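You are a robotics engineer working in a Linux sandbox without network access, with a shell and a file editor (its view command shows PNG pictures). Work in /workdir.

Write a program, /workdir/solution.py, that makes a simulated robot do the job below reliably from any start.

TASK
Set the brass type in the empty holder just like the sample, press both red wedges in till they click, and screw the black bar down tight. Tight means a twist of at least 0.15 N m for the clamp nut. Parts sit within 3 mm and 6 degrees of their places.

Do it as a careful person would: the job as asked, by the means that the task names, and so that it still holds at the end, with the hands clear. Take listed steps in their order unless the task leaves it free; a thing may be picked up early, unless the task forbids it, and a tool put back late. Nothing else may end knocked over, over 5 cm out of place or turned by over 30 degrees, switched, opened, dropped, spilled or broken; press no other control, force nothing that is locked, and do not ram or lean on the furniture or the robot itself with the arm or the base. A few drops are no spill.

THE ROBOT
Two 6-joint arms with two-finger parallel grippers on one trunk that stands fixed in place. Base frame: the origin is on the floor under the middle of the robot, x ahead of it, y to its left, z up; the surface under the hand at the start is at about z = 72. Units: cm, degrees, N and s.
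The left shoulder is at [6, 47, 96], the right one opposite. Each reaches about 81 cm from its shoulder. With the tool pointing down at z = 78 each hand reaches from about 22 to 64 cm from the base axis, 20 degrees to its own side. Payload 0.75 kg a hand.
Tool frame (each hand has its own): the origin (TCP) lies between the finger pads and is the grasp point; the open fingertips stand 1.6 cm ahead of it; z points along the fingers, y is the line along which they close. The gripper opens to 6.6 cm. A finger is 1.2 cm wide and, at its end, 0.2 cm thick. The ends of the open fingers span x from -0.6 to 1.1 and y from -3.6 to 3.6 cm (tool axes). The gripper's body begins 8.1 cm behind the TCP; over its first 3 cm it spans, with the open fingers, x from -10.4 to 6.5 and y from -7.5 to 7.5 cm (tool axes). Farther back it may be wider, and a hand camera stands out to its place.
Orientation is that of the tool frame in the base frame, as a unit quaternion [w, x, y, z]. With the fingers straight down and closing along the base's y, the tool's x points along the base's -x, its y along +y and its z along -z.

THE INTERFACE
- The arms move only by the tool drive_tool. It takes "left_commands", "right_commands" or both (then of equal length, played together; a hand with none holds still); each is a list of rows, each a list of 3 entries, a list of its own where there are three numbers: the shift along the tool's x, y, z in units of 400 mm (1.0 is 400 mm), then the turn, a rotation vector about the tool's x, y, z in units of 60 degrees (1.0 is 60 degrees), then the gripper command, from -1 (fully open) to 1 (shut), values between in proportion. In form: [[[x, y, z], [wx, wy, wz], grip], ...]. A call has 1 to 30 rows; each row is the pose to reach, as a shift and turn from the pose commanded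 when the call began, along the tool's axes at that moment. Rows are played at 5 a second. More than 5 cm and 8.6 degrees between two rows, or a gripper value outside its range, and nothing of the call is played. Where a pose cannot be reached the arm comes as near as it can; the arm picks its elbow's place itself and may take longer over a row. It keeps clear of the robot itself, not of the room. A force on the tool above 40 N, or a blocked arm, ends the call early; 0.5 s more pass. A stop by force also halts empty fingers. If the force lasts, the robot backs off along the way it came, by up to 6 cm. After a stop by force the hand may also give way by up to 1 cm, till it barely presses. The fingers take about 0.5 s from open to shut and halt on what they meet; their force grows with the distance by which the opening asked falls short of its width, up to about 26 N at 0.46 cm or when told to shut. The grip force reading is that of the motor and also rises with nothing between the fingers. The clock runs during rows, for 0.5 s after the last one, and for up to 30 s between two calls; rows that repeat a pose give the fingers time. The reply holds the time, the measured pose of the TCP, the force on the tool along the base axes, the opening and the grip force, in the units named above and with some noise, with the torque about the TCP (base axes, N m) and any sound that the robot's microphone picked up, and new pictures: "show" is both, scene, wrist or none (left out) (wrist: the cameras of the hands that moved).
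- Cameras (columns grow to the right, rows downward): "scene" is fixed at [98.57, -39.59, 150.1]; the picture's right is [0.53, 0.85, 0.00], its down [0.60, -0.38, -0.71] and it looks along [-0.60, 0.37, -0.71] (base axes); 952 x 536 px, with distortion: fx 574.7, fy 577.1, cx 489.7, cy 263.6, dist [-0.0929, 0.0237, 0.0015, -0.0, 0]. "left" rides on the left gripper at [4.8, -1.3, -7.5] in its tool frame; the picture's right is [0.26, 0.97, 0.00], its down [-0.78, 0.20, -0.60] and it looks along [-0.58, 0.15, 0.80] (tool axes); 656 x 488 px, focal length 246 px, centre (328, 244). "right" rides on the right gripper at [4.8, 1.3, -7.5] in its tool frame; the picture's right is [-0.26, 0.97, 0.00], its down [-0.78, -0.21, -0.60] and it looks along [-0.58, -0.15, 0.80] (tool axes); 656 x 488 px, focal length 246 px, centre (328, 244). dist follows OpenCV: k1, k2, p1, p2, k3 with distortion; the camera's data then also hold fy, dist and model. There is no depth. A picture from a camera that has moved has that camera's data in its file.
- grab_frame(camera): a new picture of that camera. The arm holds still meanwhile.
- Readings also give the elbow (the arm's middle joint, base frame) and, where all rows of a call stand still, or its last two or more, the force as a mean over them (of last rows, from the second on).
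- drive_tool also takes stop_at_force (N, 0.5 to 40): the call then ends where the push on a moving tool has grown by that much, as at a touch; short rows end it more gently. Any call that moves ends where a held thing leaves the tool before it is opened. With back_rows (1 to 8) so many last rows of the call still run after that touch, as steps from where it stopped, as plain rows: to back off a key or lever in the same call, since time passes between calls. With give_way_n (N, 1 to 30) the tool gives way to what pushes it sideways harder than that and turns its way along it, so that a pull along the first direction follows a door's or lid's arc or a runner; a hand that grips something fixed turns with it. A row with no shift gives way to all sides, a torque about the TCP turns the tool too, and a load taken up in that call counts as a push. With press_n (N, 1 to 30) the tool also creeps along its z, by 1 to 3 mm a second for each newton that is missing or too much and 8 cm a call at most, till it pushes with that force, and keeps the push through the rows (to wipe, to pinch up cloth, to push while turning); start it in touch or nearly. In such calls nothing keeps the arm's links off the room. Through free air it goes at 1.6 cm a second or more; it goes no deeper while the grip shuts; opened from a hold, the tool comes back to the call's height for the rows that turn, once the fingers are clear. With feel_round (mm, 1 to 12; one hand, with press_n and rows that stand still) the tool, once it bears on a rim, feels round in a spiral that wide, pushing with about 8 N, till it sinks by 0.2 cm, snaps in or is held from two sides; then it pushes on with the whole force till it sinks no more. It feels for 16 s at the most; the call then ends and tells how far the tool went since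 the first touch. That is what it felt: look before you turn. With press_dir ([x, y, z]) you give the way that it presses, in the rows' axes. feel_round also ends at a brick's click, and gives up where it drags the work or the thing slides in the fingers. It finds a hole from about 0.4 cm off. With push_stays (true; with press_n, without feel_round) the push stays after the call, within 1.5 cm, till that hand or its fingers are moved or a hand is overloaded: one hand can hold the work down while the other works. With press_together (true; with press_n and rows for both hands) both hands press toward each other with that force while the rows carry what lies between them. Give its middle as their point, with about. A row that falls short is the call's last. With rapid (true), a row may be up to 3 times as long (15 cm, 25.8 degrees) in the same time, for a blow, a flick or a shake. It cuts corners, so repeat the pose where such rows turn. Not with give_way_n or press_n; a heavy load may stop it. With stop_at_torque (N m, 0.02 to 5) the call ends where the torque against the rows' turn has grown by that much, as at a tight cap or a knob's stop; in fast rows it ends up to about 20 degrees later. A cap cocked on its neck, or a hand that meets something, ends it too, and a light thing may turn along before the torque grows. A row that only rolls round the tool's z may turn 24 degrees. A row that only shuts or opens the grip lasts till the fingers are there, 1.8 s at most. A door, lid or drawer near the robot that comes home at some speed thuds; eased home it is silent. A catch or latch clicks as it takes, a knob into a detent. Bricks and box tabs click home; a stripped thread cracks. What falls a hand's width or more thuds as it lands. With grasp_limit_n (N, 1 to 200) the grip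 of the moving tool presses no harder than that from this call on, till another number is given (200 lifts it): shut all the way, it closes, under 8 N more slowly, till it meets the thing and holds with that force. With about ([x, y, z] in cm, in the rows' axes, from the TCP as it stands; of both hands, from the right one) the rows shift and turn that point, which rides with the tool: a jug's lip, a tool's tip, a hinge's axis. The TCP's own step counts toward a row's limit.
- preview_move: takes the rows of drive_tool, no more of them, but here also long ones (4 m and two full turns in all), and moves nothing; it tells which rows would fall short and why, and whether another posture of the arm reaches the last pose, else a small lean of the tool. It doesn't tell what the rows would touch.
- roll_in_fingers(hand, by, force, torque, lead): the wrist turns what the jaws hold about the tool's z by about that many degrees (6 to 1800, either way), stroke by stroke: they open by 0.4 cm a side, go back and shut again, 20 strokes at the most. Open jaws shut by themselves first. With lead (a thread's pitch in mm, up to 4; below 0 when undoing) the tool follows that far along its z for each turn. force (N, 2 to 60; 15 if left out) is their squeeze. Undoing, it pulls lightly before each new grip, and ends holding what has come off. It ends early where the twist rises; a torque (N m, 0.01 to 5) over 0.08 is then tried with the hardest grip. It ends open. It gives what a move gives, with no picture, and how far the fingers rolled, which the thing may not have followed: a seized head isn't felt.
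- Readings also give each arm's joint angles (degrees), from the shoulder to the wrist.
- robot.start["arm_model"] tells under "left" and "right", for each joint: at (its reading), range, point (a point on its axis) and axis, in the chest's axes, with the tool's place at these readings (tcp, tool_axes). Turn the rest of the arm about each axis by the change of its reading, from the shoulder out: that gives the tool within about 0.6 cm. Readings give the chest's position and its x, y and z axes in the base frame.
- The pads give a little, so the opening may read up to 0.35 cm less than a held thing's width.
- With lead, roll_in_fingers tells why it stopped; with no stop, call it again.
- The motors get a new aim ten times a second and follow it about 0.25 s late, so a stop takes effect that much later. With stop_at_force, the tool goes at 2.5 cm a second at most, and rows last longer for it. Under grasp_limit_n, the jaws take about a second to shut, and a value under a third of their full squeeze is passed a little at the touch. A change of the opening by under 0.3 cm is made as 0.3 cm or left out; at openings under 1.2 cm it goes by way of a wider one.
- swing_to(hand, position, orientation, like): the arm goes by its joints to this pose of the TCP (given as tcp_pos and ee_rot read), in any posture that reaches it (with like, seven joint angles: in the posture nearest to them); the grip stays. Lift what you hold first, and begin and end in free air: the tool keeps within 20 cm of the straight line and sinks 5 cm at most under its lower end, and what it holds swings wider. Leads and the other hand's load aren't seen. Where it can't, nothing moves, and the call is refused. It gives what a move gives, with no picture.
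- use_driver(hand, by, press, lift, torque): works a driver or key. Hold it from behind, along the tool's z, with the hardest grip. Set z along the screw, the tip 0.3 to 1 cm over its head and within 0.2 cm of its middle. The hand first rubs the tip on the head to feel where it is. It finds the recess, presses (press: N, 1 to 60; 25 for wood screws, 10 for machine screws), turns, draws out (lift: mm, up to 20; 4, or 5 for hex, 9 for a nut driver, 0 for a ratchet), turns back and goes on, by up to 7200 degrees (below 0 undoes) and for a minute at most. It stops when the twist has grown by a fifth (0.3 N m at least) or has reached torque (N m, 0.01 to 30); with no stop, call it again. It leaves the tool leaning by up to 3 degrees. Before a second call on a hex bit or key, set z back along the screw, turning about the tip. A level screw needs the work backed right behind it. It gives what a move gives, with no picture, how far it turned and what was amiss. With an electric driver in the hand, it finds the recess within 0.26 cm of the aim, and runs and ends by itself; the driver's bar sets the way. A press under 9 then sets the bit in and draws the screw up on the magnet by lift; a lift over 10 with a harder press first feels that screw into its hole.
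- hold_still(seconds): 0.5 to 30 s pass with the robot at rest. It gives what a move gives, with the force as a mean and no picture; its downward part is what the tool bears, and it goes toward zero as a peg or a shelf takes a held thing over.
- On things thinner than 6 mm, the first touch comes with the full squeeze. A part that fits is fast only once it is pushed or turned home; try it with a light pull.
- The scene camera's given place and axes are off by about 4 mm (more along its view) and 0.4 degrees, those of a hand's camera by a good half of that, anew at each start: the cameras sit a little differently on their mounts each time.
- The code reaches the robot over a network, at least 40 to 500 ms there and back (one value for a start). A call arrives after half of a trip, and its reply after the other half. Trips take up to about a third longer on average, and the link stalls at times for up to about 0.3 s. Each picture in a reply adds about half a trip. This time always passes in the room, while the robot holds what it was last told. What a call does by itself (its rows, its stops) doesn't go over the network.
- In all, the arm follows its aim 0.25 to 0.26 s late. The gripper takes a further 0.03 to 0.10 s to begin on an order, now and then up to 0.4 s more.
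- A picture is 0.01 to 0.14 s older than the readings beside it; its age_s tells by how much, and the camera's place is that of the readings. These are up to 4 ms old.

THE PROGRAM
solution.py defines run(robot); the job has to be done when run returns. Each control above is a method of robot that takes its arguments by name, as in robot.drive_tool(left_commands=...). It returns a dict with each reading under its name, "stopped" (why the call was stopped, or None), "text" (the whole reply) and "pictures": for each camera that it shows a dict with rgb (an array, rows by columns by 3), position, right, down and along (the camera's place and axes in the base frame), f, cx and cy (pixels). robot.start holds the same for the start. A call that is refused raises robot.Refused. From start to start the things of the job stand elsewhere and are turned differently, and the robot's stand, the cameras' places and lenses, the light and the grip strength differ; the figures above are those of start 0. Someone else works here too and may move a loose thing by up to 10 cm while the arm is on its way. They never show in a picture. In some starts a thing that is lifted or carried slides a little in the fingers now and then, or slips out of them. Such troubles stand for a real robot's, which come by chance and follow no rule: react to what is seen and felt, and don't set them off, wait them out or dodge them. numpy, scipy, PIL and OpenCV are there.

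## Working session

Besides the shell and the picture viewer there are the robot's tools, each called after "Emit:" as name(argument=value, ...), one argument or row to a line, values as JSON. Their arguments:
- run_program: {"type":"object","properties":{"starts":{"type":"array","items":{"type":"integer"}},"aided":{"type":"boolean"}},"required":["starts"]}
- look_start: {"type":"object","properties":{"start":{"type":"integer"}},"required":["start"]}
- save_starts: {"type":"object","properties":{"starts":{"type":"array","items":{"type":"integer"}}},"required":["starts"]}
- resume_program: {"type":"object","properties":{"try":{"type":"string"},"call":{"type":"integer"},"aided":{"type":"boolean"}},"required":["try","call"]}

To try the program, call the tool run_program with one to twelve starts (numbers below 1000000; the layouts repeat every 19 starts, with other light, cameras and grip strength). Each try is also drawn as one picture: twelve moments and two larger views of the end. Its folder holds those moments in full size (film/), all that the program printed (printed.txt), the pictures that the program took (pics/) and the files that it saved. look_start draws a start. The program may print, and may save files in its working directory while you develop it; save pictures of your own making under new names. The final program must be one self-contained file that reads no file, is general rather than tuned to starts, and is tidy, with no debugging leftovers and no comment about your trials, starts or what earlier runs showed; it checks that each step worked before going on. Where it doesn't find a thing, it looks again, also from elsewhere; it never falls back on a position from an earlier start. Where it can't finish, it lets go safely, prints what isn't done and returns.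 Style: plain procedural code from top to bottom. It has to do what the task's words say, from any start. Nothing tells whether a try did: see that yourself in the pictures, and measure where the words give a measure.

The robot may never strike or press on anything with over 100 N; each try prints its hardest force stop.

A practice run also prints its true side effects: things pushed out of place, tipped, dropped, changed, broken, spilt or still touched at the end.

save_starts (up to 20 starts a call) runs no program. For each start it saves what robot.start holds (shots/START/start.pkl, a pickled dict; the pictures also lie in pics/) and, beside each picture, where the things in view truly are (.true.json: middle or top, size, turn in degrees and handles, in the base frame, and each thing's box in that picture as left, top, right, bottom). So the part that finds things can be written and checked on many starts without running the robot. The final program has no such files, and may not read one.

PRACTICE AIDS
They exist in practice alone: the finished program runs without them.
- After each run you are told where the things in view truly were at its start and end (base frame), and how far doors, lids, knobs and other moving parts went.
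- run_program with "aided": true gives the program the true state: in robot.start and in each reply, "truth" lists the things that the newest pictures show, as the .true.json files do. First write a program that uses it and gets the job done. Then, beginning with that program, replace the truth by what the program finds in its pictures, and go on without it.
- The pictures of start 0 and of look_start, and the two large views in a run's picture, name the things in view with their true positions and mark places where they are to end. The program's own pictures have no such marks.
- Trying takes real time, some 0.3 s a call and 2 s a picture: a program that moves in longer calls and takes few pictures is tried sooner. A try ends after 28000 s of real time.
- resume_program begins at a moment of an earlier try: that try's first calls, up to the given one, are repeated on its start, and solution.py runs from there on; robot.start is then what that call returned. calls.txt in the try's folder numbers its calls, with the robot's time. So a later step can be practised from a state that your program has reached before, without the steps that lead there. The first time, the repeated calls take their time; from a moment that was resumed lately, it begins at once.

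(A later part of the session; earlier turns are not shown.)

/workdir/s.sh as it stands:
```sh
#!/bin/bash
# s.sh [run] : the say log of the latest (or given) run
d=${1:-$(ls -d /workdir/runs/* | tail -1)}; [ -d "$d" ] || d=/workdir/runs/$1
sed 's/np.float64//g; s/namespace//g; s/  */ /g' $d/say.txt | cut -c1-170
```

View /workdir/v/m.png

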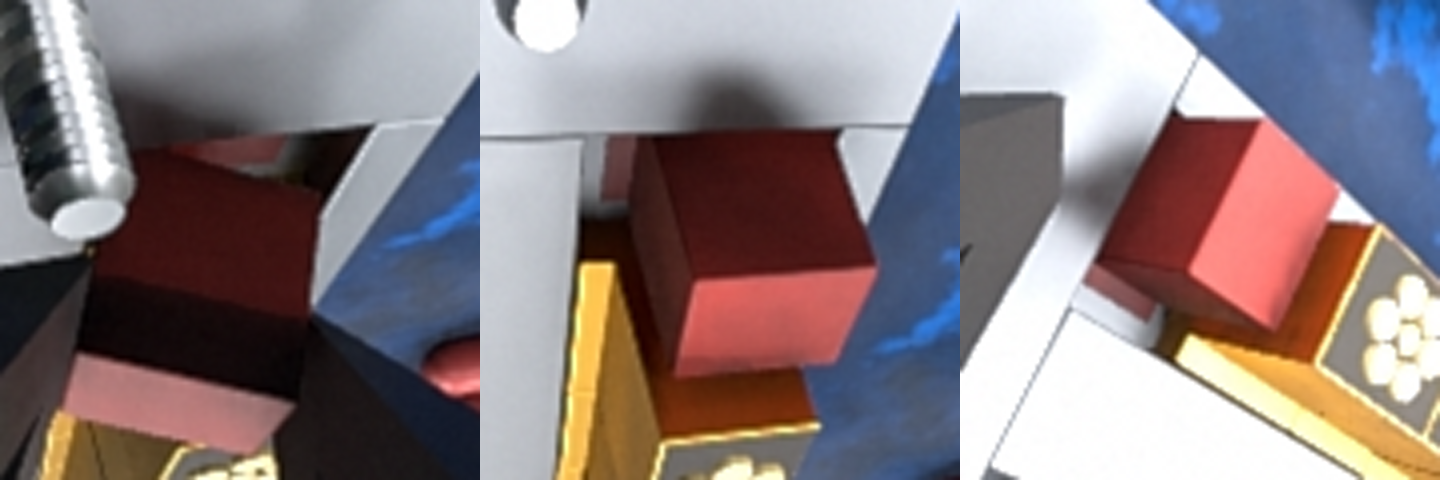

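```bash
cd /workdir && ls && wc -l src/* && cat build.py && cat dev/full.py && cat t.sh g.sh
```

```text
build.py
dev
f.sh
g.sh
pics
runs
s.sh
shots
solution.py
src
start0
t.sh
tools
v
    85 src/10_geometry.py
   171 src/20_arm.py
   161 src/30_camera.py
   194 src/40_calibrate.py
   382 src/50_parts.py
   317 src/60_moves.py
   468 src/70_grasp.py
   248 src/80_rows.py
   117 src/90_clamp.py
   107 src/95_job.py
  2250 total
import sys,glob
parts=sorted(glob.glob('/workdir/src/*.py'))
text=''.join(open(p).read() for p in parts)
open('/workdir/dev/core.py','w').write(text)
if sys.argv[1:]==['final']:
    open('/workdir/solution.py','w').write(''.join(l for l in text.splitlines(True) if not l.rstrip().endswith('# DEV')))
elif sys.argv[1:]:
    for extra in sys.argv[1:]: text+='\n'+open(extra).read()
    open('/workdir/solution.py','w').write(text)
def main(robot):
    state.robot = robot
    begin(robot)
    whole(robot)
#!/bin/bash
# t.sh runprefix : troubles per run
for d in runs/$1*; do echo "== $(basename $d) $(grep -c ' plan ' $d/say.txt) takes"; grep "TROUBLE\|not there\|worked loose\|stray\|REFUSED" $d/say.txt | sed 's/stopped in row [0-9]* //; s/; the commanded.*//; s/the held thing left the tool/SLIP/; s/TROUBLE//; s/  */ /g; s/stray \([a-zA-Z]*\).*/stray \1/' | awk '{$2="";printf "%s;",$0}' | cut -c1-${2:-700}; echo; done
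#!/bin/bash
# g.sh run from to [filter-out]
./s.sh $1 | awk -v a=$2 -v b=$3 '$1>=a && $1<=b' | grep -v "holder\|cpu\|checkpoint\|missing\|${4:-zzz}" | sed 's/\[ /[/g; s/ \]/]/g; s/\b0\././g; s/^ //; s/np.int64//g' | cut -d' ' -f1,3- | cut -c1-135 | head -${5:-45}
```

```bash
cd /workdir && cat src/80* src/95*
```

```text
# ---------------------------------------------------------------- the rows of type

def read_sample():
    """The places of all types in the holder, row by row, as the sample shows them. A row is read whole from one picture."""
    rows, views, (x, y, _) = {ROW_X: None, -ROW_X: None}, [], state.sample[:3, 3]
    for _ in range(8):
        points = carry(state.sample, np.vstack([grid(row_x, row_x, -7, 6, FLOOR + GLYPH_TOP, 1)[0] for row_x in rows if not rows[row_x]]))
        views.append(look(points, np.ones(len(points)), 20, lambda eyes: unlike(views, points.mean(0), eyes).clip(0, .25))[0])
        finds = spot_faces(views[-1], list(GLYPHS), FLOOR, (x - 7, x + 7, y - 11, y + 11))
        for find in finds:
            find.pose = inverse(state.sample) @ find.pose
        for row_x in rows:
            row = sorted((find for find in finds if abs(find.pose[0, 3] - row_x) < 2 and find.match > .8), key=lambda find: find.pose[1, 3])
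            widths = np.array([WIDTH[find.kind] for find in row])
            places = np.cumsum(widths) - widths / 2 - CHANNEL_END
            if abs(2 * CHANNEL_END - widths.sum() - WIDTH["wedge"]) < .6 and np.ptp(places - [find.pose[1, 3] for find in row]) < .45:
                rows[row_x] = [Record(kind=find.kind, x=row_x, y=place, yaw=90 * np.sign(find.pose[1, 0]), part=None)
                               for find, place in zip(row, places)]
        if all(rows.values()):
            return rows[ROW_X] + rows[-ROW_X]
    raise Trouble("the sample could not be read")


def leaning(slot, lean, y, inward=0., lift=0., yaw=None):
    """A type's pose in its channel, tipped over one edge of its foot, which lies by the wall."""
    side = np.sign(lean) or 1
    edge = shift(slot.x + side * (CHANNEL_HALF - .06 - FOOT_TOP * np.sin(np.radians(abs(lean))) - inward), y, FLOOR + lift)
    return edge @ turn(1, lean) @ shift(-side * FOOT_HALF) @ turn(2, slot.yaw if yaw is None else yaw)


def slimmed(boxes, x):
    """Obstacles, with the types in one row made thinner: fingers may brush along these."""
    return [(pose, half - (0, .2 * (abs(pose[0, 3] - x) < .5 and pose[2, 3] > RIM), 0)) for pose, half in boxes]


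def row_slack(x):
    """How far the last type in a row stands short of its place."""
    slots = [slot for slot in state.slots if slot.x == x and slot.part]
    return max(slots[-1].part.pose[1, 3] - slots[-1].y, 0) if slots else 0.


def ways_into_row(slot, hand, tools, widths, boxes):
    """Ways to bring a type into its row, and what each costs with each grasp.

    Held across the row, a type is slid home in the hand. Otherwise it is let go short of its place.
    """
    across, along = abs(tools[:, 1, 1]) > .95, abs(tools[:, 0, 1]) > .95
    free = slot.y + row_slack(slot.x)
    room = CHANNEL_END - .15 - free - WIDTH[slot.kind] / 2
    ways, costs = [], []
    for yaw, lean, ahead in itertools.product((slot.yaw, -slot.yaw)[:1 + (slot.kind == "flower")], (-16, -24, 16), (.6, 1.3)):
        start = free + min(ahead, room)
        entry = pose_costs(hand, leaning(slot, lean, start, .6, .3, yaw) @ tools, widths, boxes) + ahead
        for rest, short in itertools.product(np.sign(lean) * np.array([0, 5, 9]), (0, start - slot.y)):
            some = np.flatnonzero(np.isfinite(entry) & (across | (short > 0)))
            some = some[joint_room(joints_for(hand, leaning(slot, rest, start, yaw=yaw) @ tools[some])) > 1]
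            last = leaning(slot, rest, slot.y + short, yaw=yaw) @ tools[some]
            leaving = pose_costs(hand, last, widths[some] + .5 * (short > 0), boxes if short else slimmed(boxes, slot.x), 0)
            cost = np.full(len(tools), np.inf)
            cost[some] = (entry[some] + leaving) / 2 + abs(rest) / 8 + 3 * (short > 0) + 5 * along[some]
            ways.append(Record(yaw=yaw, lean=lean, start=start, rest=rest, short=short))
            costs.append(cost)
    return ways, np.array(costs)


def choose_way(part, ways_for, first_pose):
    """Carries a part over the start of its best way, looks how it is held, and chooses the way anew."""
    ways, costs = ways_for(part.hand, part.grasp[None], np.array([part.width]), obstacles())
    way = ways[costs.argmin()]
    hover(part.hand, first_pose(way) @ part.grasp)
    see_in_hand(part, over_holder=True)
    ways, costs = ways_for(part.hand, part.grasp[None], np.array([part.width]), obstacles())
    say('way', costs.argmin(), way if isinstance(way, Record) else gap(np.eye(4), ways[costs.argmin()]), float(costs.min()))  # DEV
    return ways[costs.argmin()] if np.isfinite(costs.min()) else way


def inspect_type(slot, part, hand):
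    """Makes sure that a type stands flat in its channel, the right way round, and notes where."""
    y, yaw = part.pose[1, 3], 90 * np.sign(part.pose[1, 0])
    seats = [leaning(slot, 0, y + step, .06, yaw=yaw) for step in (0, .5, -.5, 1., 1.6)]
    mishaps = [leaning(slot, lean, y + step, .3, yaw=yaw) for lean in (-14, 14) for step in (0, .6)]
    mishaps += [seats[0] @ turn(2, 180)] * (part.kind not in ("flower", "S")) + [shift(x, 0, RIM - FLOOR) @ seats[0] for x in (-.4, .4)]
    part.placed = inspect(part, hand, seats, (.06, .4, .03, .5, .5, 1.2), mishaps)
    slot.part = part if part.placed else None
    if not part.placed:
        raise Trouble("the " + part.kind + " does not stand flat in its row")
    part.pose = leaning(slot, 0, part.pose[1, 3], yaw=yaw)


def check_rows():
    """Looks whether the types that were set still stand in their rows; any that does not is to be set anew."""
    slots = [slot for slot in state.slots if slot.part]
    for _ in range(2):
        if slots:
            view = look(np.array([carry(slot.part.pose, (0, 0, GLYPH_TOP)) for slot in slots]), np.ones(len(slots)), 19)[0]
            sight_holder(view, (0, 0, RIM))
            for find in spot_faces(view, list(GLYPHS), FLOOR, (-6, 6, -10, 10)):
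                slots = [slot for slot in slots if slot.kind != find.kind or size(middle(slot.part) - middle(find)) > .5]
    say('rows in doubt', *[slot.kind for slot in slots])  # DEV
    for slot in slots:
        inspect_type(slot, slot.part, look(middle(slot.part)[None], np.ones(1), 16)[0].hand)


def fill_rows(count):
    """Makes sure that the first so many places are filled."""
    if state.rows_in_doubt:
        check_rows()
    state.rows_in_doubt = True
    for slot in state.slots[:count]:
        if not slot.part or slot is state.slots[count - 1]:
            set_type(slot)
    state.rows_in_doubt = False


def set_type(slot):
    ways_for = functools.partial(ways_into_row, slot)
    if not slot.part:
        part = fetch(slot.kind, lambda *grasp: ways_for(*grasp)[1].min(0))
        hand = part.hand
        way = choose_way(part, ways_for, lambda way: leaning(slot, way.lean, way.start, .6, .35, way.yaw))
        side = np.sign(way.lean)
        entry = leaning(slot, way.lean, way.start, .6, .35, way.yaw) @ part.grasp
        move(hand, [shift(z=2.) @ entry, entry])
        poses = [leaning(slot, way.lean, way.start, 0, .3, way.yaw), leaning(slot, way.lean, way.start, yaw=way.yaw),
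                 leaning(slot, way.rest, way.start, yaw=way.yaw)]
        move(hand, [pose @ part.grasp for pose in poses], 4., [(2 * side, 0, 0), (2 * side, 0, -3), (side, 0, -3)])
        say('down', gap(poses[-1], tool_now(hand) @ inverse(part.grasp)), state.opening[hand], state.joints[hand][1])  # DEV
        last = leaning(slot, way.rest, slot.y + way.short, yaw=way.yaw)
        if not way.short:
            move(hand, [last @ part.grasp] * 2, 4., [(0, 0, 0), (0, -4, -1)], rest=2)
            say('slid', gap(last, tool_now(hand) @ inverse(part.grasp)))  # DEV
        move(hand, [tool_now(hand)], 4., [(0, 0, -.5) if way.short else (0, -1, -.5)], rest=0)
        let_go(part, .6 if way.short else PLAY)
        part.pose = leaning(slot, 0, part.pose[1, 3], yaw=way.yaw)
        rise(hand)
        inspect_type(slot, part, hand)
    for _ in range(2):
        if row_slack(slot.x) > .35:
            hand = shove(slot.part, -90, row_slack(slot.x), 2.)
            if hand:
                inspect_type(slot, slot.part, hand)
    for other in state.slots:
        if other.part and other.x == slot.x:
            other.part.pose[1, 3] = min(other.part.pose[1, 3], other.y + row_slack(slot.x))


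# ---------------------------------------------------------------- the wedges

WEDGE_Y, WEDGE_PLAY = CHANNEL_END - .84, (.2, .1, .08, 2, 2, 4)


def ways_for_wedge(x, hand, tools, widths, boxes):
    """Poses in which a wedge, held across the row, is let go in its gap, and what each costs with each grasp."""
    boxes = boxes + [box(shift(x, WEDGE_Y - 1, FLOOR), (-1.5, -2, 1), (1.5, .15, BODY_TOP))]
    ways, costs, across = [], [], np.flatnonzero(abs(tools[:, 1, 1]) > .95)
    for yaw, lean in itertools.product((-90, 90), range(0, -31, -6)):
        ways.append(shift(x - WEDGE_HALF + lean / 200, WEDGE_Y, FLOOR + .2) @ turn(1, lean) @ shift(WEDGE_HALF) @ turn(2, yaw))
        costs.append(np.full(len(tools), np.inf))
        costs[-1][across] = abs(lean) / 6 + pose_costs(hand, ways[-1] @ tools[across], widths[across] + .4, boxes, 0)
    return ways, np.array(costs)


def stand_wedge(part, seat):
    """Sets the near edge of a held wedge's foot on the floor of its gap, and lets it go."""
    see_in_hand(part, over_holder=True)
    hand, axis = part.hand, part.pose[:3, 2]
    edge = np.array([0, -WEDGE_HALF * np.sign(part.pose[0, 1]), 0])
    goal = seat[:3, 3] + (max(-WEDGE_HALF - .03, .02 - CHANNEL_HALF - (RIM - FLOOR) * axis[0] / axis[2]), 0, 0)
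    tool, edge = frame(goal - carry(part.pose, edge)) @ tool_now(hand), carry(inverse(part.grasp), edge)
    for _ in range(5):
        move(hand, [frame(.25 * axis) @ tool], 3.)
        settle(hand, frame(.15 * axis) @ tool, (.07, .15, .15, 9), edge)
        move(hand, [frame(-.1 * axis) @ tool] * 2, 3., [(0, 0, 0), (0, 0, -4)], rest=2)
        say('pushed', carry(tool_now(hand), edge) - goal)  # DEV
        ease(hand)
        miss = carry(tool_now(hand), edge) - goal
        say('lowered', miss, axis)  # DEV
        if abs(miss[0]) < .11 and miss[2] < .25:
            break
    let_go(part)
    say('let go', carry(tool_now(hand), edge) - goal)  # DEV
    part.pose = seat
    rise(hand)


def inspect_wedge(part, hand, seat):
    """Makes sure that a wedge stands in its gap, the right way up."""
    mishaps = [nudged(seat, (0, y, z, lean, 0, 0)) @ flip for flip in (np.eye(4), UPSIDE_DOWN)
               for y, z, lean in ((0, 0, 0), (.5, .6, 18), (.4, .6, 0), (-.2, .3, -18))]
    if not inspect(part, hand, [shift(x) @ seat for x in (0, -.3, .3)], WEDGE_PLAY, mishaps):
        part.up = np.zeros(3)
        raise Trouble("the wedge does not stand in its gap")


def centre_wedge(part, hand, seat):
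    """Pushes a wedge across its gap till it stands upright in the middle."""
    guesses = [nudged(seat, (x, 0, -lean / 55, 0, lean, 0)) for x, lean in ((0, 0), (-.3, 0), (.3, 0), (.3, -10), (.3, -20))]
    for force in (0, 0, .4, .8, None):
        score, pose = ranked_fits([look_down(hand, seat[:3, 3])], "wedge", guesses, WEDGE_PLAY, obstacles(part))[0]
        if score > .3:
            part.pose = pose
        else:
            inspect_wedge(part, hand, seat)
        miss = part.pose[0, 3] - seat[0, 3]
        say('centred', score, gap(seat, part.pose))  # DEV
        hand = abs(miss) > .16 and force is not None and shove(part, 180 * (miss > 0), abs(miss), force)
        if not hand:
            return


def set_wedge(x):
    """Packs a row with a wedge, stands the wedge in the gap behind it and presses it home."""
    ways_for = functools.partial(ways_for_wedge, x)
    fetch_wedge = functools.partial(fetch, "wedge", lambda *grasp: ways_for(*grasp)[1].min(0))
    if not all(slot.part for slot in state.slots):
        if not all(map(beside_holder, loose_parts("wedge"))):
            fetch_wedge()
            free_hands()
        fill_rows(len(state.slots))
    part = fetch_wedge()
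    hand, aside = part.hand, shift(y=.4 + row_slack(x), z=.8)
    way = choose_way(part, ways_for, lambda way: aside @ way)
    move(hand, [shift(z=2.) @ aside @ way @ part.grasp, aside @ way @ part.grasp])
    move(hand, [shift(y=-.2, z=.8) @ way @ part.grasp] * 2, 3., [(0, 0, 0), (0, -3, 0)], rest=2)
    say('packed', gap(way, tool_now(hand) @ inverse(part.grasp)))  # DEV
    touch = np.clip(gap(way, tool_now(hand) @ inverse(part.grasp))[1], -.3, .1)
    for back in (.15, .35, -.05, .5):
        tool = shift(y=touch + back) @ way @ part.grasp
        move(hand, [shift(z=.8) @ tool, tool], 3.)
        if gap(tool, tool_now(hand))[2] < .35:
            break
    for slot in state.slots:
        if slot.x == x:
            slot.part.pose[1, 3] = slot.y
    seat = shift(x, WEDGE_Y, FLOOR) @ turn(2, 90 * np.sign(way[1, 0]))
    stand_wedge(part, seat)
    for _ in range(2):
        centre_wedge(part, hand, seat)
        check_rows()
        hand, part.placed = press(part, carry(part.pose, (0, 0, WEDGE_TOP)), (3, 7, 11, 15, 18, 21, 24, 26, 28))
        if part.placed:
            part.pose = seat
            return
        inspect_wedge(part, hand, seat)
    part.up = np.zeros(3)
    raise Trouble("the wedge did not click")


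# ---------------------------------------------------------------- the job

MOST_TRIES = 10


def begin(robot):
    vars(state).clear()
    state.robot, state.heard, state.random = robot, "", np.random.default_rng(0)
    state.joints, state.opening, state.aim = {}, {}, {}
    state.load, state.asked = dict.fromkeys(HANDS, 0.), dict.fromkeys(HANDS, FULL_OPENING)
    state.parts, state.slots, state.wanted, state.missed = [], [], Counter(), []
    state.rows_in_doubt, state.last_seen = False, None
    take_readings(robot.start)
    set_site(robot.start["pictures"]["scene"], WORK_MIDDLE)
    reset_aims()


def get_bearings():
    """Finds the holders, with the arms out of the way if need be, and takes the first measure of the arms' errors."""
    try:
        find_holders(state.robot.start["pictures"]["scene"])
    except Trouble:
        joints = dict(state.joints)
        for hand in HANDS:
            follow(hand, [PARKED])
        picture = state.robot.grab_frame(camera="scene")["pictures"]["scene"]
        for hand in HANDS:
            follow(hand, [joints[hand]])
        find_holders(picture)
    for hand in HANDS:
        sight_camera(snap(hand), ((22, 0), (5, 0), (3, 3)))
    calibrate()


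def find_everything():
    state.slots = state.slots or read_sample()
    state.wanted = Counter([slot.kind for slot in state.slots] + ["wedge", "wedge", "bar", "nut", "nut"])
    survey()


def make_room():
    """Moves parts away from the holder that the fingers could not get at once the rows are filled."""
    rows = [solid for slot in state.slots for solid in part_boxes(slot.kind, leaning(slot, 0, slot.y))]

    def hemmed_in(part):
        if part.kind == "bar" or beside_holder(part) > 8:
            return False
        return taking_costs(part, grasps(part.kind), boxes=obstacles(part) + rows).min() > max(
            3, taking_costs(part, grasps(part.kind)).min().clip(None, 9) + .5)

    for _ in range(10):
        plans = [(plan_grasp(part, lambda hand, tools, widths, boxes: np.zeros(len(tools)), direct=False), part)
                 for part in state.parts if hemmed_in(part)]
        plan, part = min(plans, key=lambda pair: pair[0].cost, default=(None, None))
        if not plan or not np.isfinite(plan.cost):
            return
        if take(part, plan):
            put_down(part, plan.stop)


def attempt(step, *arguments):
    """Does a step; where it goes wrong, frees the hands, finds what was lost and tries again."""
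    for tries in range(1, MOST_TRIES + 1):
        try:
            if tries > 1:
                free_hands()
                survey(state.last_seen)
            return step(*arguments)
        except (Trouble, state.robot.Refused) as trouble:
            say('TROUBLE', str(trouble)[:150])  # DEV
            if tries == MOST_TRIES or isinstance(trouble, Lost):
                raise


def job_steps():
    yield "finding the holder and the sample", get_bearings
    yield "finding the parts", find_everything
    yield "making room", make_room
    for count, slot in enumerate(state.slots, 1):
        yield "setting the " + slot.kind, functools.partial(fill_rows, count)
    for x in (ROW_X, -ROW_X):
        yield "pressing a wedge in", functools.partial(set_wedge, x)
    yield "laying the bar on", set_bar
    for y in (-STUD_Y, STUD_Y):
        yield "screwing a nut down", functools.partial(screw_nut, y)


def clear_hands():
    free_hands()
    for hand in HANDS:
        travel(hand, PARKED)


def run(robot):
    begin(robot)
    steps = job_steps()
    for name, step in steps:
        try:
            attempt(step)
        except (Trouble, robot.Refused) as trouble:
            print(f"Not done: {name} ({trouble}), and what follows it:", ", ".join(name for name, _ in steps))
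    try:
        attempt(clear_hands)
    except (Trouble, robot.Refused) as trouble:
        print(f"Not done: taking the hands clear ({trouble})")
```

```bash
cd /workdir && python build.py dev/harness.py dev/full.py && cat dev/harness.py | head -80
```

```text
# ================= dev harness
import pickle, time, traceback, os, sys
LOG = []
class Spy:
    def __init__(self, robot):
        self.r = robot; self.start = robot.start; self.Refused = robot.Refused; self.n = 0; self.tag = ''
    def __getattr__(self, name):
        def call(**kw):
            r = getattr(self.r, name)(**kw); self.n += 1
            e = {k: v for k, v in r.items() if k != 'pictures'}
            e['pictures'] = {c: {k: (cv2.imencode('.png', v, [cv2.IMWRITE_PNG_COMPRESSION, 1])[1] if k == 'rgb' else v) for k, v in p.items()} for c, p in (r.get('pictures') or {}).items()}
            e.update(name=name, n=self.n, tag=self.tag, kw={k: v for k, v in kw.items() if not k.endswith('commands')},
                     moved=[k[:-9] for k in kw if k.endswith('commands')], rows=max([len(v) for k, v in kw.items() if k.endswith('commands')] + [0]),
                     aim0=dict(state.aim), values=state.values.copy(), load=dict(state.load), asked=dict(state.asked))
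            if LOG: LOG[-1]['aim'] = dict(state.aim)
            LOG.append(e); return r
        return call
def say(*a):
    with open('say.txt', 'a') as f: print('%4d %6.1f' % (state.robot.n, state.reply['clock']), *[np.round(x, 2) if isinstance(x, (np.ndarray, float)) else x for x in a], file=f)
def dump():
    if LOG: LOG[-1]['aim'] = dict(state.aim)
    keep = {k: v for k, v in vars(state).items() if k not in ('robot',)}
    pickle.dump((LOG, keep), open('log.pkl', 'wb'))
def checkpoint(name):
    keep = {k: v for k, v in vars(state).items() if k not in ('robot',)}
    pickle.dump(keep, open('cp_%s.pkl' % name, 'wb')); say('checkpoint', name)
def restore(robot, path):
    vars(state).update(pickle.load(open(path, 'rb'))); state.robot = robot; take_readings(robot.start)
job_run = run
def run(robot):
    np.set_printoptions(linewidth=200, suppress=True)
    try: main(Spy(robot))
    except Exception:
        print(traceback.format_exc()[-900:])
    finally: dump()
def truth_of(name):
    r = state.robot.grab_frame(camera='scene')
    return [(t['centre'], t['yaw'], t['tilt']) for t in r.get('truth', []) if name in t['name']]
def heard():
    t = state.reply['text']; return t[t.index('heard'):][:40].split('\n')[0] if 'heard' in t else ''
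def rel(name):
    r = state.robot.grab_frame(camera='scene')
    return ' '.join('%s y%d t%d' % (t['centre'], t['yaw'], t['tilt']) for t in r.get('truth', []) if name in t['name'])
def felt(hand):
    r = state.reply; return np.array(r.get(hand + '_mean force', r[hand + '_ft_force'])), np.array(r[hand + '_wrist_torque'])
def whole(robot, first=-1, last=99):
    """runs steps first..last with checkpoints"""
    for i, (name, step) in enumerate(job_steps(), -1):
        if first <= i <= last:
            checkpoint('s%d' % i); say('STEP', i, name); t0 = time.process_time()
            try: attempt(step)
            except (Trouble, robot.Refused) as t:
                print('FAILED', i, name, t); break
            say('cpu', time.process_time() - t0)
    checkpoint('end'); attempt(clear_hands); print('clock', state.reply['clock'])
```

Emit:
run_program(
  starts=[1020,1021,1022,1023,1024,1025],
)

```text
start 1020: the program ran to its end; ended at 1787 s after 685 calls; force stops 1, the hardest at 45 N; side effects: none; picture: runs/053_start1020/film.png
truly, at the start (base frame, cm): letter k type middle [59.2, 35.2, 73.6], turned -138.0 degrees; letter e type middle [53.5, 10.2, 73.6], turned 115.0 degrees; letter e type middle [55.9, 19.2, 73.6], turned 72.0 degrees; letter p type middle [47.1, 6.5, 73.6], turned 31.0 degrees; letter s type middle [53.9, 27.1, 73.6], turned 127.0 degrees; flower type middle [47.3, 13.0, 73.6], turned 105.0 degrees; letter w type middle [49.1, 20.7, 73.6], turned 74.0 degrees; letter a type middle [59.6, 8.5, 73.6], turned 174.0 degrees; letter r type middle [44.6, 25.8, 73.6], turned -83.0 degrees; letter m type middle [63.6, 20.4, 73.6], turned 38.0 degrees; flower type middle [44.3, -8.1, 73.6], turned 169.0 degrees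; clamp bar middle [51.6, -38.4, 73.2], turned -76.0 degrees; red wedge middle [45.1, -0.9, 72.8], turned 162.0 degrees; clamp nut middle [48.1, -17.3, 72.7], turned 101.0 degrees; red wedge middle [51.0, 1.8, 72.8], turned 72.0 degrees; clamp nut middle [51.3, -23.8, 72.7], turned -134.0 degrees
truly, at the end (base frame, cm): letter k type middle [60.0, -11.9, 74.8], turned -90.0 degrees; letter e type middle [60.1, -10.0, 74.9], turned -90.0 degrees; letter e type middle [60.0, -8.2, 74.8], turned -90.0 degrees; letter p type middle [60.0, -6.3, 74.8], turned -90.0 degrees; letter s type middle [60.0, -4.4, 74.8], turned -90.0 degrees; flower type middle [54.9, -2.1, 74.9], turned 90.0 degrees; letter w type middle [55.0, -11.6, 74.9], turned -90.0 degrees; letter a type middle [55.0, -9.1, 74.9], turned -90.0 degrees; letter r type middle [55.0, -6.9, 74.8], turned -90.0 degrees; letter m type middle [54.9, -4.5, 74.8], turned -90.0 degrees; flower type middle [60.0, -2.1, 74.8], turned 90.0 degrees; clamp bar middle [51.6, -38.4, 73.2], turned -76.0 degrees; red wedge middle [60.1, 0.0, 74.2], turned 90.0 degrees; clamp nut middle [48.1, -17.3, 72.7], turned 101.0 degrees; red wedge middle [51.0, 1.8, 72.8], turned 72.0 degrees; clamp nut middle [51.3, -23.8, 72.7], turned -134.0 degrees
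FAILED 13 pressing a wedge in stopped in row 5 (left hand): the held thing left the tool; the commanded pose is now the measured one
clock 1786.9

start 1021: the program ran to its end; ended at 1697 s after 793 calls; force stops 0; side effects: none; picture: runs/053_start1021/film.png
truly, at the start (base frame, cm): letter k type middle [45.7, 27.9, 73.6], turned 86.0 degrees; letter e type middle [51.0, -9.4, 73.6], turned -147.0 degrees; letter e type middle [43.3, 1.6, 73.6], turned -151.0 degrees; letter p type middle [45.1, 39.8, 73.6], turned -83.0 degrees; letter s type middle [57.8, 13.6, 73.6], turned -16.0 degrees; flower type middle [53.5, 40.7, 73.6], turned 21.0 degrees; letter w type middle [49.2, 12.4, 73.6], turned 176.0 degrees; letter a type middle [64.4, 33.8, 73.6], turned 109.0 degrees; letter r type middle [53.2, 31.4, 73.6], turned -69.0 degrees; letter m type middle [60.1, 28.7, 73.6], turned -92.0 degrees; flower type middle [51.6, 17.8, 73.6], turned -144.0 degrees; clamp bar middle [46.0, -27.5, 73.2], turned -102.0 degrees; red wedge middle [63.2, 15.5, 72.8], turned -123.0 degrees; clamp nut middle [45.8, 18.7, 72.7], turned 22.0 degrees; red wedge middle [48.8, 7.7, 72.8], turned 86.0 degrees; clamp nut middle [53.3, -26.2, 72.7], turned 144.0 degrees
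truly, at the end (base frame, cm): letter k type middle [60.0, -6.9, 74.8], turned -90.0 degrees; letter e type middle [60.0, -5.0, 74.9], turned -90.0 degrees; letter e type middle [60.1, -3.2, 74.9], turned -90.0 degrees; letter p type middle [60.1, -1.3, 74.8], turned -90.0 degrees; letter s type middle [60.1, 0.6, 74.8], turned -90.0 degrees; flower type middle [60.1, 2.9, 74.8], turned -90.0 degrees; letter w type middle [55.0, -6.6, 74.8], turned -90.0 degrees; letter a type middle [55.0, -4.1, 74.9], turned -90.0 degrees; letter r type middle [55.0, -1.9, 74.8], turned -90.0 degrees; letter m type middle [55.0, 0.4, 74.9], turned -90.0 degrees; flower type middle [55.0, 2.9, 74.9], turned 90.0 degrees; clamp bar middle [57.5, -1.0, 75.1], turned -90.0 degrees; red wedge middle [55.0, 5.1, 74.4], turned 91.0 degrees; clamp nut middle [57.5, 9.2, 75.5], turned -120.0 degrees; red wedge middle [60.0, 5.1, 74.4], turned 91.0 degrees; clamp nut middle [57.5, -11.2, 75.5], turned 127.0 degrees
clock 1696.9

start 1022: the program ran to its end; ended at 1060 s after 445 calls; force stops 0; side effects: none; picture: runs/053_start1022/film.png
truly, at the start (base frame, cm): letter k type middle [47.0, 32.6, 73.6], turned 25.0 degrees; letter e type middle [49.0, -10.3, 73.6], turned 9.0 degrees; letter e type middle [45.5, 22.3, 73.6], turned 71.0 degrees; letter p type middle [40.7, 36.2, 73.6], turned 26.0 degrees; letter s type middle [36.9, 16.9, 73.6], turned 122.0 degrees; flower type middle [38.8, 45.4, 73.6], turned 175.0 degrees; letter w type middle [33.7, -0.3, 73.6], turned 15.0 degrees; letter a type middle [36.6, 30.6, 73.6], turned 44.0 degrees; letter r type middle [41.6, 27.6, 73.6], turned 37.0 degrees; letter m type middle [52.5, 35.7, 73.6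], turned 124.0 degrees; flower type middle [36.6, 8.4, 73.6], turned -93.0 degrees; clamp bar middle [41.4, -17.3, 73.2], turned 91.0 degrees; red wedge middle [54.0, 25.0, 72.8], turned -54.0 degrees; clamp nut middle [41.1, 4.7, 72.7], turned -13.0 degrees; red wedge middle [34.0, -9.4, 72.8], turned 133.0 degrees; clamp nut middle [35.8, -15.0, 72.7], turned -83.0 degrees
truly, at the end (base frame, cm): letter k type middle [50.0, -1.9, 74.9], turned -90.0 degrees; letter e type middle [50.1, 1.9, 74.8], turned -90.0 degrees; letter e type middle [50.1, 0.1, 74.8], turned -90.0 degrees; letter p type middle [50.0, 3.7, 74.8], turned -90.0 degrees; letter s type middle [50.0, 5.7, 74.9], turned -90.0 degrees; flower type middle [50.0, 7.9, 74.9], turned -90.0 degrees; letter w type middle [44.9, -1.5, 74.8], turned -90.0 degrees; letter a type middle [44.9, 1.0, 74.8], turned -90.0 degrees; letter r type middle [45.0, 3.2, 74.9], turned -90.0 degrees; letter m type middle [44.9, 5.5, 74.8], turned -90.0 degrees; flower type middle [44.9, 8.1, 74.9], turned -90.0 degrees; clamp bar middle [47.5, 0.6, 75.2], turned 85.0 degrees; red wedge middle [50.0, 10.1, 74.4], turned 90.0 degrees; clamp nut middle [41.1, 4.7, 72.7], turned -13.0 degrees; red wedge middle [45.0, 10.1, 74.4], turned 90.0 degrees; clamp nut middle [35.8, -15.0, 72.7], turned -83.0 degrees
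FAILED 15 laying the bar on no hand can get at the bar
clock 1060.3

start 1023: the program ran to its end; ended at 3929 s after 1815 calls; force stops 0; side effects: none; picture: runs/053_start1023/film.png
truly, at the start (base frame, cm): letter k type middle [48.2, 39.4, 73.6], turned -73.0 degrees; letter e type middle [61.2, -15.9, 73.6], turned -166.0 degrees; letter e type middle [54.7, 28.4, 73.6], turned -100.0 degrees; letter p type middle [52.1, 33.3, 73.6], turned -15.0 degrees; letter s type middle [57.1, 37.9, 73.6], turned -11.0 degrees; flower type middle [58.9, 20.9, 73.6], turned 153.0 degrees; letter w type middle [50.1, 28.4, 73.6], turned -84.0 degrees; letter a type middle [49.5, 5.7, 73.6], turned -6.0 degrees; letter r type middle [50.9, -4.3, 73.6], turned -164.0 degrees; letter m type middle [45.8, 11.8, 73.6], turned 54.0 degrees; flower type middle [43.9, 2.7, 73.6], turned 150.0 degrees; clamp bar middle [47.8, -27.5, 73.2], turned -89.0 degrees; red wedge middle [53.0, -18.9, 72.8], turned -17.0 degrees; clamp nut middle [52.6, -28.7, 72.7], turned -107.0 degrees; red wedge middle [44.5, -11.8, 72.8], turned -34.0 degrees; clamp nut middle [49.4, -11.9, 72.7], turned -153.0 degrees
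truly, at the end (base frame, cm): letter k type middle [60.0, -6.9, 74.8], turned -90.0 degrees; letter e type middle [60.0, -4.9, 74.9], turned -90.0 degrees; letter e type middle [60.1, -3.1, 74.9], turned -90.0 degrees; letter p type middle [60.1, -1.3, 74.8], turned -90.0 degrees; letter s type middle [60.1, 0.7, 74.8], turned -90.0 degrees; flower type middle [60.1, 2.9, 74.8], turned 90.0 degrees; letter w type middle [55.0, -6.6, 74.9], turned -90.0 degrees; letter a type middle [55.0, -4.1, 74.8], turned -90.0 degrees; letter r type middle [55.0, -1.8, 74.8], turned -90.0 degrees; letter m type middle [54.9, 0.5, 74.8], turned -90.0 degrees; flower type middle [54.9, 2.9, 74.8], turned 90.0 degrees; clamp bar middle [57.5, -1.0, 75.1], turned -90.0 degrees; red wedge middle [55.0, 5.1, 74.4], turned 90.0 degrees; clamp nut middle [57.5, 9.2, 75.5], turned 8.0 degrees; red wedge middle [60.0, 5.1, 74.4], turned 91.0 degrees; clamp nut middle [57.5, -11.2, 75.5], turned -156.0 degrees
FAILED 17 screwing a nut down the nut is not down tight
clock 3928.5

start 1024: the program ran to its end; ended at 1411 s after 661 calls; force stops 0; side effects: none; picture: runs/053_start1024/film.png
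truly, at the start (base frame, cm): letter k type middle [57.9, 17.4, 73.6], turned -160.0 degrees; letter e type middle [44.1, -0.6, 73.6], turned -104.0 degrees; letter e type middle [39.3, 18.6, 73.6], turned -71.0 degrees; letter p type middle [47.8, 16.2, 73.6], turned 159.0 degrees; letter s type middle [46.8, 38.6, 73.6], turned 87.0 degrees; flower type middle [41.5, 30.8, 73.6], turned -69.0 degrees; letter w type middle [60.4, 29.8, 73.6], turned 161.0 degrees; letter a type middle [48.2, 30.5, 73.6], turned -30.0 degrees; letter r type middle [43.5, -6.5, 73.6], turned 172.0 degrees; letter m type middle [41.1, 40.4, 73.6], turned 73.0 degrees; flower type middle [39.6, 12.7, 73.6], turned 38.0 degrees; clamp bar middle [44.4, -27.1, 73.2], turned -82.0 degrees; red wedge middle [50.9, -15.2, 72.8], turned -49.0 degrees; clamp nut middle [39.4, -12.6, 72.7], turned -151.0 degrees; red wedge middle [53.2, 15.7, 72.8], turned -163.0 degrees; clamp nut middle [58.5, -7.9, 72.7], turned 168.0 degrees
truly, at the end (base frame, cm): letter k type middle [55.1, -6.9, 74.8], turned -90.0 degrees; letter e type middle [55.0, -5.0, 74.9], turned -90.0 degrees; letter e type middle [55.1, -3.2, 74.9], turned -90.0 degrees; letter p type middle [55.1, -1.3, 74.8], turned -90.0 degrees; letter s type middle [55.0, 0.6, 74.9], turned -90.0 degrees; flower type middle [49.9, 2.9, 74.8], turned 90.0 degrees; letter w type middle [49.9, -6.6, 74.8], turned -90.0 degrees; letter a type middle [50.0, -4.1, 74.9], turned -90.0 degrees; letter r type middle [50.0, -1.9, 74.9], turned -90.0 degrees; letter m type middle [50.0, 0.4, 74.8], turned -90.0 degrees; flower type middle [55.0, 2.9, 74.9], turned 90.0 degrees; clamp bar middle [52.5, -1.0, 75.1], turned 90.0 degrees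; red wedge middle [50.0, 5.1, 74.4], turned 90.0 degrees; clamp nut middle [52.5, -11.2, 75.5], turned 101.0 degrees; red wedge middle [55.0, 5.1, 74.4], turned 89.0 degrees; clamp nut middle [52.5, 9.2, 75.5], turned -60.0 degrees
clock 1410.6

start 1025: the program ran to its end; ended at 1845 s after 787 calls; force stops 0; side effects: none; picture: runs/053_start1025/film.png
truly, at the start (base frame, cm): letter k type middle [53.9, 34.3, 73.6], turned 26.0 degrees; letter e type middle [60.1, 21.5, 73.6], turned 163.0 degrees; letter e type middle [46.6, 34.0, 73.6], turned 24.0 degrees; letter p type middle [57.2, 7.5, 73.6], turned -5.0 degrees; letter s type middle [63.1, 8.9, 73.6], turned 13.0 degrees; flower type middle [50.4, 13.3, 73.6], turned -96.0 degrees; letter w type middle [50.0, -1.5, 73.6], turned -163.0 degrees; letter a type middle [53.7, 21.9, 73.6], turned 80.0 degrees; letter r type middle [44.0, 24.4, 73.6], turned 72.0 degrees; letter m type middle [44.3, 5.5, 73.6], turned 127.0 degrees; flower type middle [52.5, 8.3, 73.6], turned -48.0 degrees; clamp bar middle [47.3, -39.2, 73.2], turned 117.0 degrees; red wedge middle [47.2, -8.6, 72.8], turned -84.0 degrees; clamp nut middle [48.4, -16.3, 72.7], turned -54.0 degrees; red wedge middle [43.1, -8.2, 72.8], turned 1.0 degrees; clamp nut middle [48.6, -24.5, 72.7], turned -37.0 degrees
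truly, at the end (base frame, cm): letter k type middle [60.0, -11.9, 74.8], turned -90.0 degrees; letter e type middle [60.0, -8.1, 74.9], turned -90.0 degrees; letter e type middle [60.0, -9.9, 74.8], turned -90.0 degrees; letter p type middle [60.0, -6.3, 74.9], turned -90.0 degrees; letter s type middle [60.1, -4.3, 74.9], turned -90.0 degrees; flower type middle [54.9, -2.1, 74.8], turned -90.0 degrees; letter w type middle [55.0, -11.6, 74.9], turned -90.0 degrees; letter a type middle [54.9, -9.1, 74.9], turned -90.0 degrees; letter r type middle [55.0, -6.8, 74.8], turned -90.0 degrees; letter m type middle [55.0, -4.5, 74.9], turned -90.0 degrees; flower type middle [60.1, -2.1, 74.8], turned -90.0 degrees; clamp bar middle [57.5, -6.0, 75.1], turned -90.0 degrees; red wedge middle [60.0, 0.1, 74.4], turned 89.0 degrees; clamp nut middle [57.5, 4.2, 75.5], turned 91.0 degrees; red wedge middle [55.0, 0.1, 74.4], turned 89.0 degrees; clamp nut middle [57.5, -16.2, 75.5], turned 107.0 degrees
clock 1844.3
```

```bash
cd /workdir && ./t.sh 053 1200; cat src/90*
```

```text
== 053_start1020 35 takes
335  (left hand): SLIP;345  stray M;404  not there 0.21;483  the wedge does not stand in its gap;494  stray wedge;500  (left hand): the force on the tool passed its limit at 45 N (the readings are from after the stop);512  the fingers missed the wedge;531  stray wedge;538  (left hand): SLIP;550  stray wedge;559  (left hand): SLIP;574  stray wedge;584  (left hand): SLIP;595  stray wedge;605  (left hand): SLIP;620  stray wedge;628  stray wedge;636  the fingers missed the wedge;648  stray wedge;659  (left hand): SLIP;672  stray wedge;681  (left hand): SLIP;

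== 053_start1021 25 takes
277  not there 0.14;284  (left hand): SLIP;294  stray M;416  (left hand): SLIP;

== 053_start1022 17 takes
313  (right hand): SLIP;328  stray bar;328  stray nut;350  stray nut;370  stray nut;376  stray nut;398  stray nut;412  (left hand): SLIP;427  stray bar;427  no hand can get at the bar;429  no hand can get at the bar;431  no hand can get at the bar;433  no hand can get at the bar;435  no hand can get at the bar;437  no hand can get at the bar;439  no hand can get at the bar;441  no hand can get at the bar;

== 053_start1023 25 takes
115  not there 0.14;300  (left hand): SLIP;666  (right hand): SLIP;707  the fingers missed the nut;716  the fingers missed the nut;735  the fingers missed the nut;749  the fingers missed the nut;1003  the nut is not down tight;1208  the nut is not down tight;1403  the nut is not down tight;1608  the nut is not down tight;1811  the nut is not down tight;

== 053_start1024 21 takes

== 053_start1025 26 takes



# ---------------------------------------------------------------- the bar and its nuts

BAR_SEAT, NUT_SEAT, THREAD_START, PITCH = RIM, RIM + BAR_TOP + .06, 3.48, .1
TIGHT = .2


def ways_onto_studs(kind, y, hand, tools, widths, boxes):
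    """Poses of the bar or a nut on the tips of the studs, and what each costs with each grasp.

    The part may swing between the jaws, most of all a bar that they hold a little askew; the arm needs room for that.
    """
    ways = shift(0, y, STUD_TOP) @ turn(2, np.arange(90, 450, 180 if kind == "bar" else 15))
    lowered = shift(z=-1.2) @ ways[:, None] @ tools
    swung = sum(pose_costs(hand, lowered @ frame(TIP) @ turn(1, swing) @ frame(-TIP), widths, [], 0).clip(0, 6) for swing in (-5, 5))
    askew = 1.5 * (abs(abs(tools[:, 1, 1]) - .35) < .25) * (kind == "bar")
    return ways, pose_costs(hand, lowered, widths + .8, boxes, .05) + sight_costs(hand, lowered) + swung / 2 + askew


def slip_onto_studs(kind, y):
    """Lowers the bar or a nut, with a little slope, till a hole has gone onto a stud, and lets it go."""
    ways_for = functools.partial(ways_onto_studs, kind, y)
    part = fetch(kind, lambda *grasp: ways_for(*grasp)[1].min(0))
    hand, goal = part.hand, choose_way(part, ways_for, lambda way: way)
    holes = np.array([(-STUD_Y, 0, 0), (STUD_Y, 0, 0)] if kind == "bar" else [(0, 0, 0)])
    first = holes[carry(inverse(part.grasp @ MOUNT[hand]), holes)[:, 1].argmin()]
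    sloped = goal @ frame(first) @ turn(1, 2.2 * np.sign(first[0])) @ frame(-first)
    say('first', carry(goal, first), 'askew', np.degrees(np.arcsin(abs(part.grasp[1, 1]))), joints_for(hand, sloped @ part.grasp))  # DEV
    for _ in range(8):
        move(hand, [shift(z=.6) @ sloped @ part.grasp], 6.)
        for height, tries in ((.4, 4), (.2, 2), (0, 2), (-.2, 1), (-.45, 1), (-.7, 1)):
            settle(hand, shift(z=height) @ sloped @ part.grasp, (.06, .06, .12, .6), carry(inverse(part.grasp), first), tries)
        see_in_hand(part, over_holder=True)
        miss = carry(part.pose, holes) - carry(goal, holes)
        say('holes', *miss)  # DEV
        on = (miss[:, 2] < -.35) & (size(miss[:, :2]) < .3)
        if on.all():
            move(hand, [shift(z=THREAD_START - part.pose[2, 3]) @ tool_now(hand)] * 2, 3., [(0, 0, 0), (0, 0, -4)], rest=2)
        if on.any():
            ease(hand)
            let_go(part, .8)
            rise(hand)
            return part
    raise Trouble("the " + kind + " did not go onto the studs")


def set_bar():
    """Lays the bar over the studs. An end that stays on top of its stud is pushed across till it drops."""
    part = slip_onto_studs("bar", 0)
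    part.pose = seat = shift(z=BAR_SEAT) @ turn(2, 90 * np.sign(part.pose[1, 0]))
    mishaps = [shift(z=z) @ seat @ turn(1, slope) for z, slope in ((.8, 0), (1.6, 0), (2.6, 0), (.8, -4), (.8, 4), (1.4, -7), (1.4, 7))]
    for tries_left in range(6, -1, -1):
        hand = look(grid(0, 0, -STUD_Y, STUD_Y, 3, 2)[0], np.ones(11), 18)[0].hand
        part.placed = inspect(part, hand, [seat], (.06, .06, .08, .3, .3, .3), mishaps)
        if part.placed:
            part.pose = seat
            return
        high_end = carry(part.pose, (STUD_Y * np.sign(part.pose[2, 0]), 0, 0))
        say('high end', high_end)  # DEV
        if missing() or abs(part.pose[:2, 3]).max() > .8 or not tries_left:
            break
        if high_end[2] < STUD_TOP - .5:
            press(part, high_end * (1, .83, 1) + (0, 0, BAR_TOP), (4, 8))
        elif not shove(part, 180 * (high_end[0] > .05), abs(high_end[0]) + .4):
            break
    raise Trouble("the bar does not lie on its seat")


def plan_stroke(nut):
    """A hand, and its poses along the longest turn that it can give a nut whose underside is at z = 0."""
    best, boxes, y = (0, None, None), obstacles(nut), nut.pose[1, 3]
    for hand, tilt in itertools.product(HANDS, np.arange(-45, 46, 7.5)):
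        tools = shift(0, y, .5) @ turn(2, -np.arange(0, 540, 7.5)) @ turn(1, 180 + tilt) @ frame(-TIP)
        low, high = (shift(z=level) @ tools for level in (NUT_SEAT, STUD_TOP))
        costs = np.maximum(*(pose_costs(hand, poses, 2 * NUT_RADIUS + 1, boxes, 0.) for poses in (low, high)))
        costs[1:][abs(np.diff(joints_for(hand, low), axis=0)).max(1) > 20] = np.inf
        for first, count in itertools.product(range(48), range(4, 22)):
            score = count / (count + 12) / (1 + costs[first:first + count + 1].max() / 6)
            if score > best[0]:
                best = (score, hand, tools[first:first + count + 1])
    if not best[0]:
        raise Trouble("no hand can turn the nut")
    return best[1:]


def screw_nut(y):
    nut = next((part for part in state.parts if part.kind == "nut" and part.placed and part.pose[1, 3] == y), None)
    if not nut:
        nut = slip_onto_studs("nut", y)
        nut.placed, nut.pose = True, shift(0, y, THREAD_START)
    hand, stroke = plan_stroke(nut)
    say('stroke', hand, len(stroke), np.degrees(np.arccos(-stroke[0, 2, 2])))  # DEV
    state.asked[hand] = FULL_OPENING
    hover(hand, shift(z=nut.pose[2, 3]) @ stroke[0])
    look_down(hand, nut.pose[:3, 3])
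    stops, turned = 0, 0.
    while stops < 2 and turned < 4500:
        tools = shift(z=nut.pose[2, 3]) @ stroke
        state.asked[hand] = 2 * NUT_RADIUS + 1
        reached = size(gap(tools, tool_now(hand))[:, 3:]).argmin()
        move(hand, list(tools[reached::-1]) if turned else [shift(z=2.) @ tools[0], tools[0]], 12.)
        settle(hand, tools[0], (.25, .25, .2, 9), tries=6)
        set_jaws(hand, 0)
        if abs(state.opening[hand] - 2 * NUT_RADIUS + .1) > .35:
            set_jaws(hand, 2 * NUT_RADIUS + 1)
            raise Trouble("the fingers missed the nut")
        angles = 7.5 * np.arange(len(tools))
        whole = move(hand, list(shift(z=-PITCH * angles[1:] / 360) @ tools[1:]), 12., stop_at_torque=TIGHT)
        angle = max(angles[size(gap(tools, tool_now(hand))[:, 3:]).argmin()], 1.)
        say('turned', angle, turned, whole, state.opening[hand], carry(tool_now(hand), TIP), felt(hand)[1])  # DEV
        turned, stops = turned + angle, 0 if whole else stops + 1 if angle < 50 else 1
        nut.pose[2, 3] = max(nut.pose[2, 3] - PITCH * angle / 360, NUT_SEAT)
        set_jaws(hand, 2 * NUT_RADIUS + 1, 2)
    rise(hand)
    if stops < 2 or nut.pose[2, 3] > NUT_SEAT + .25:
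        raise Trouble("the nut is not down tight")
```

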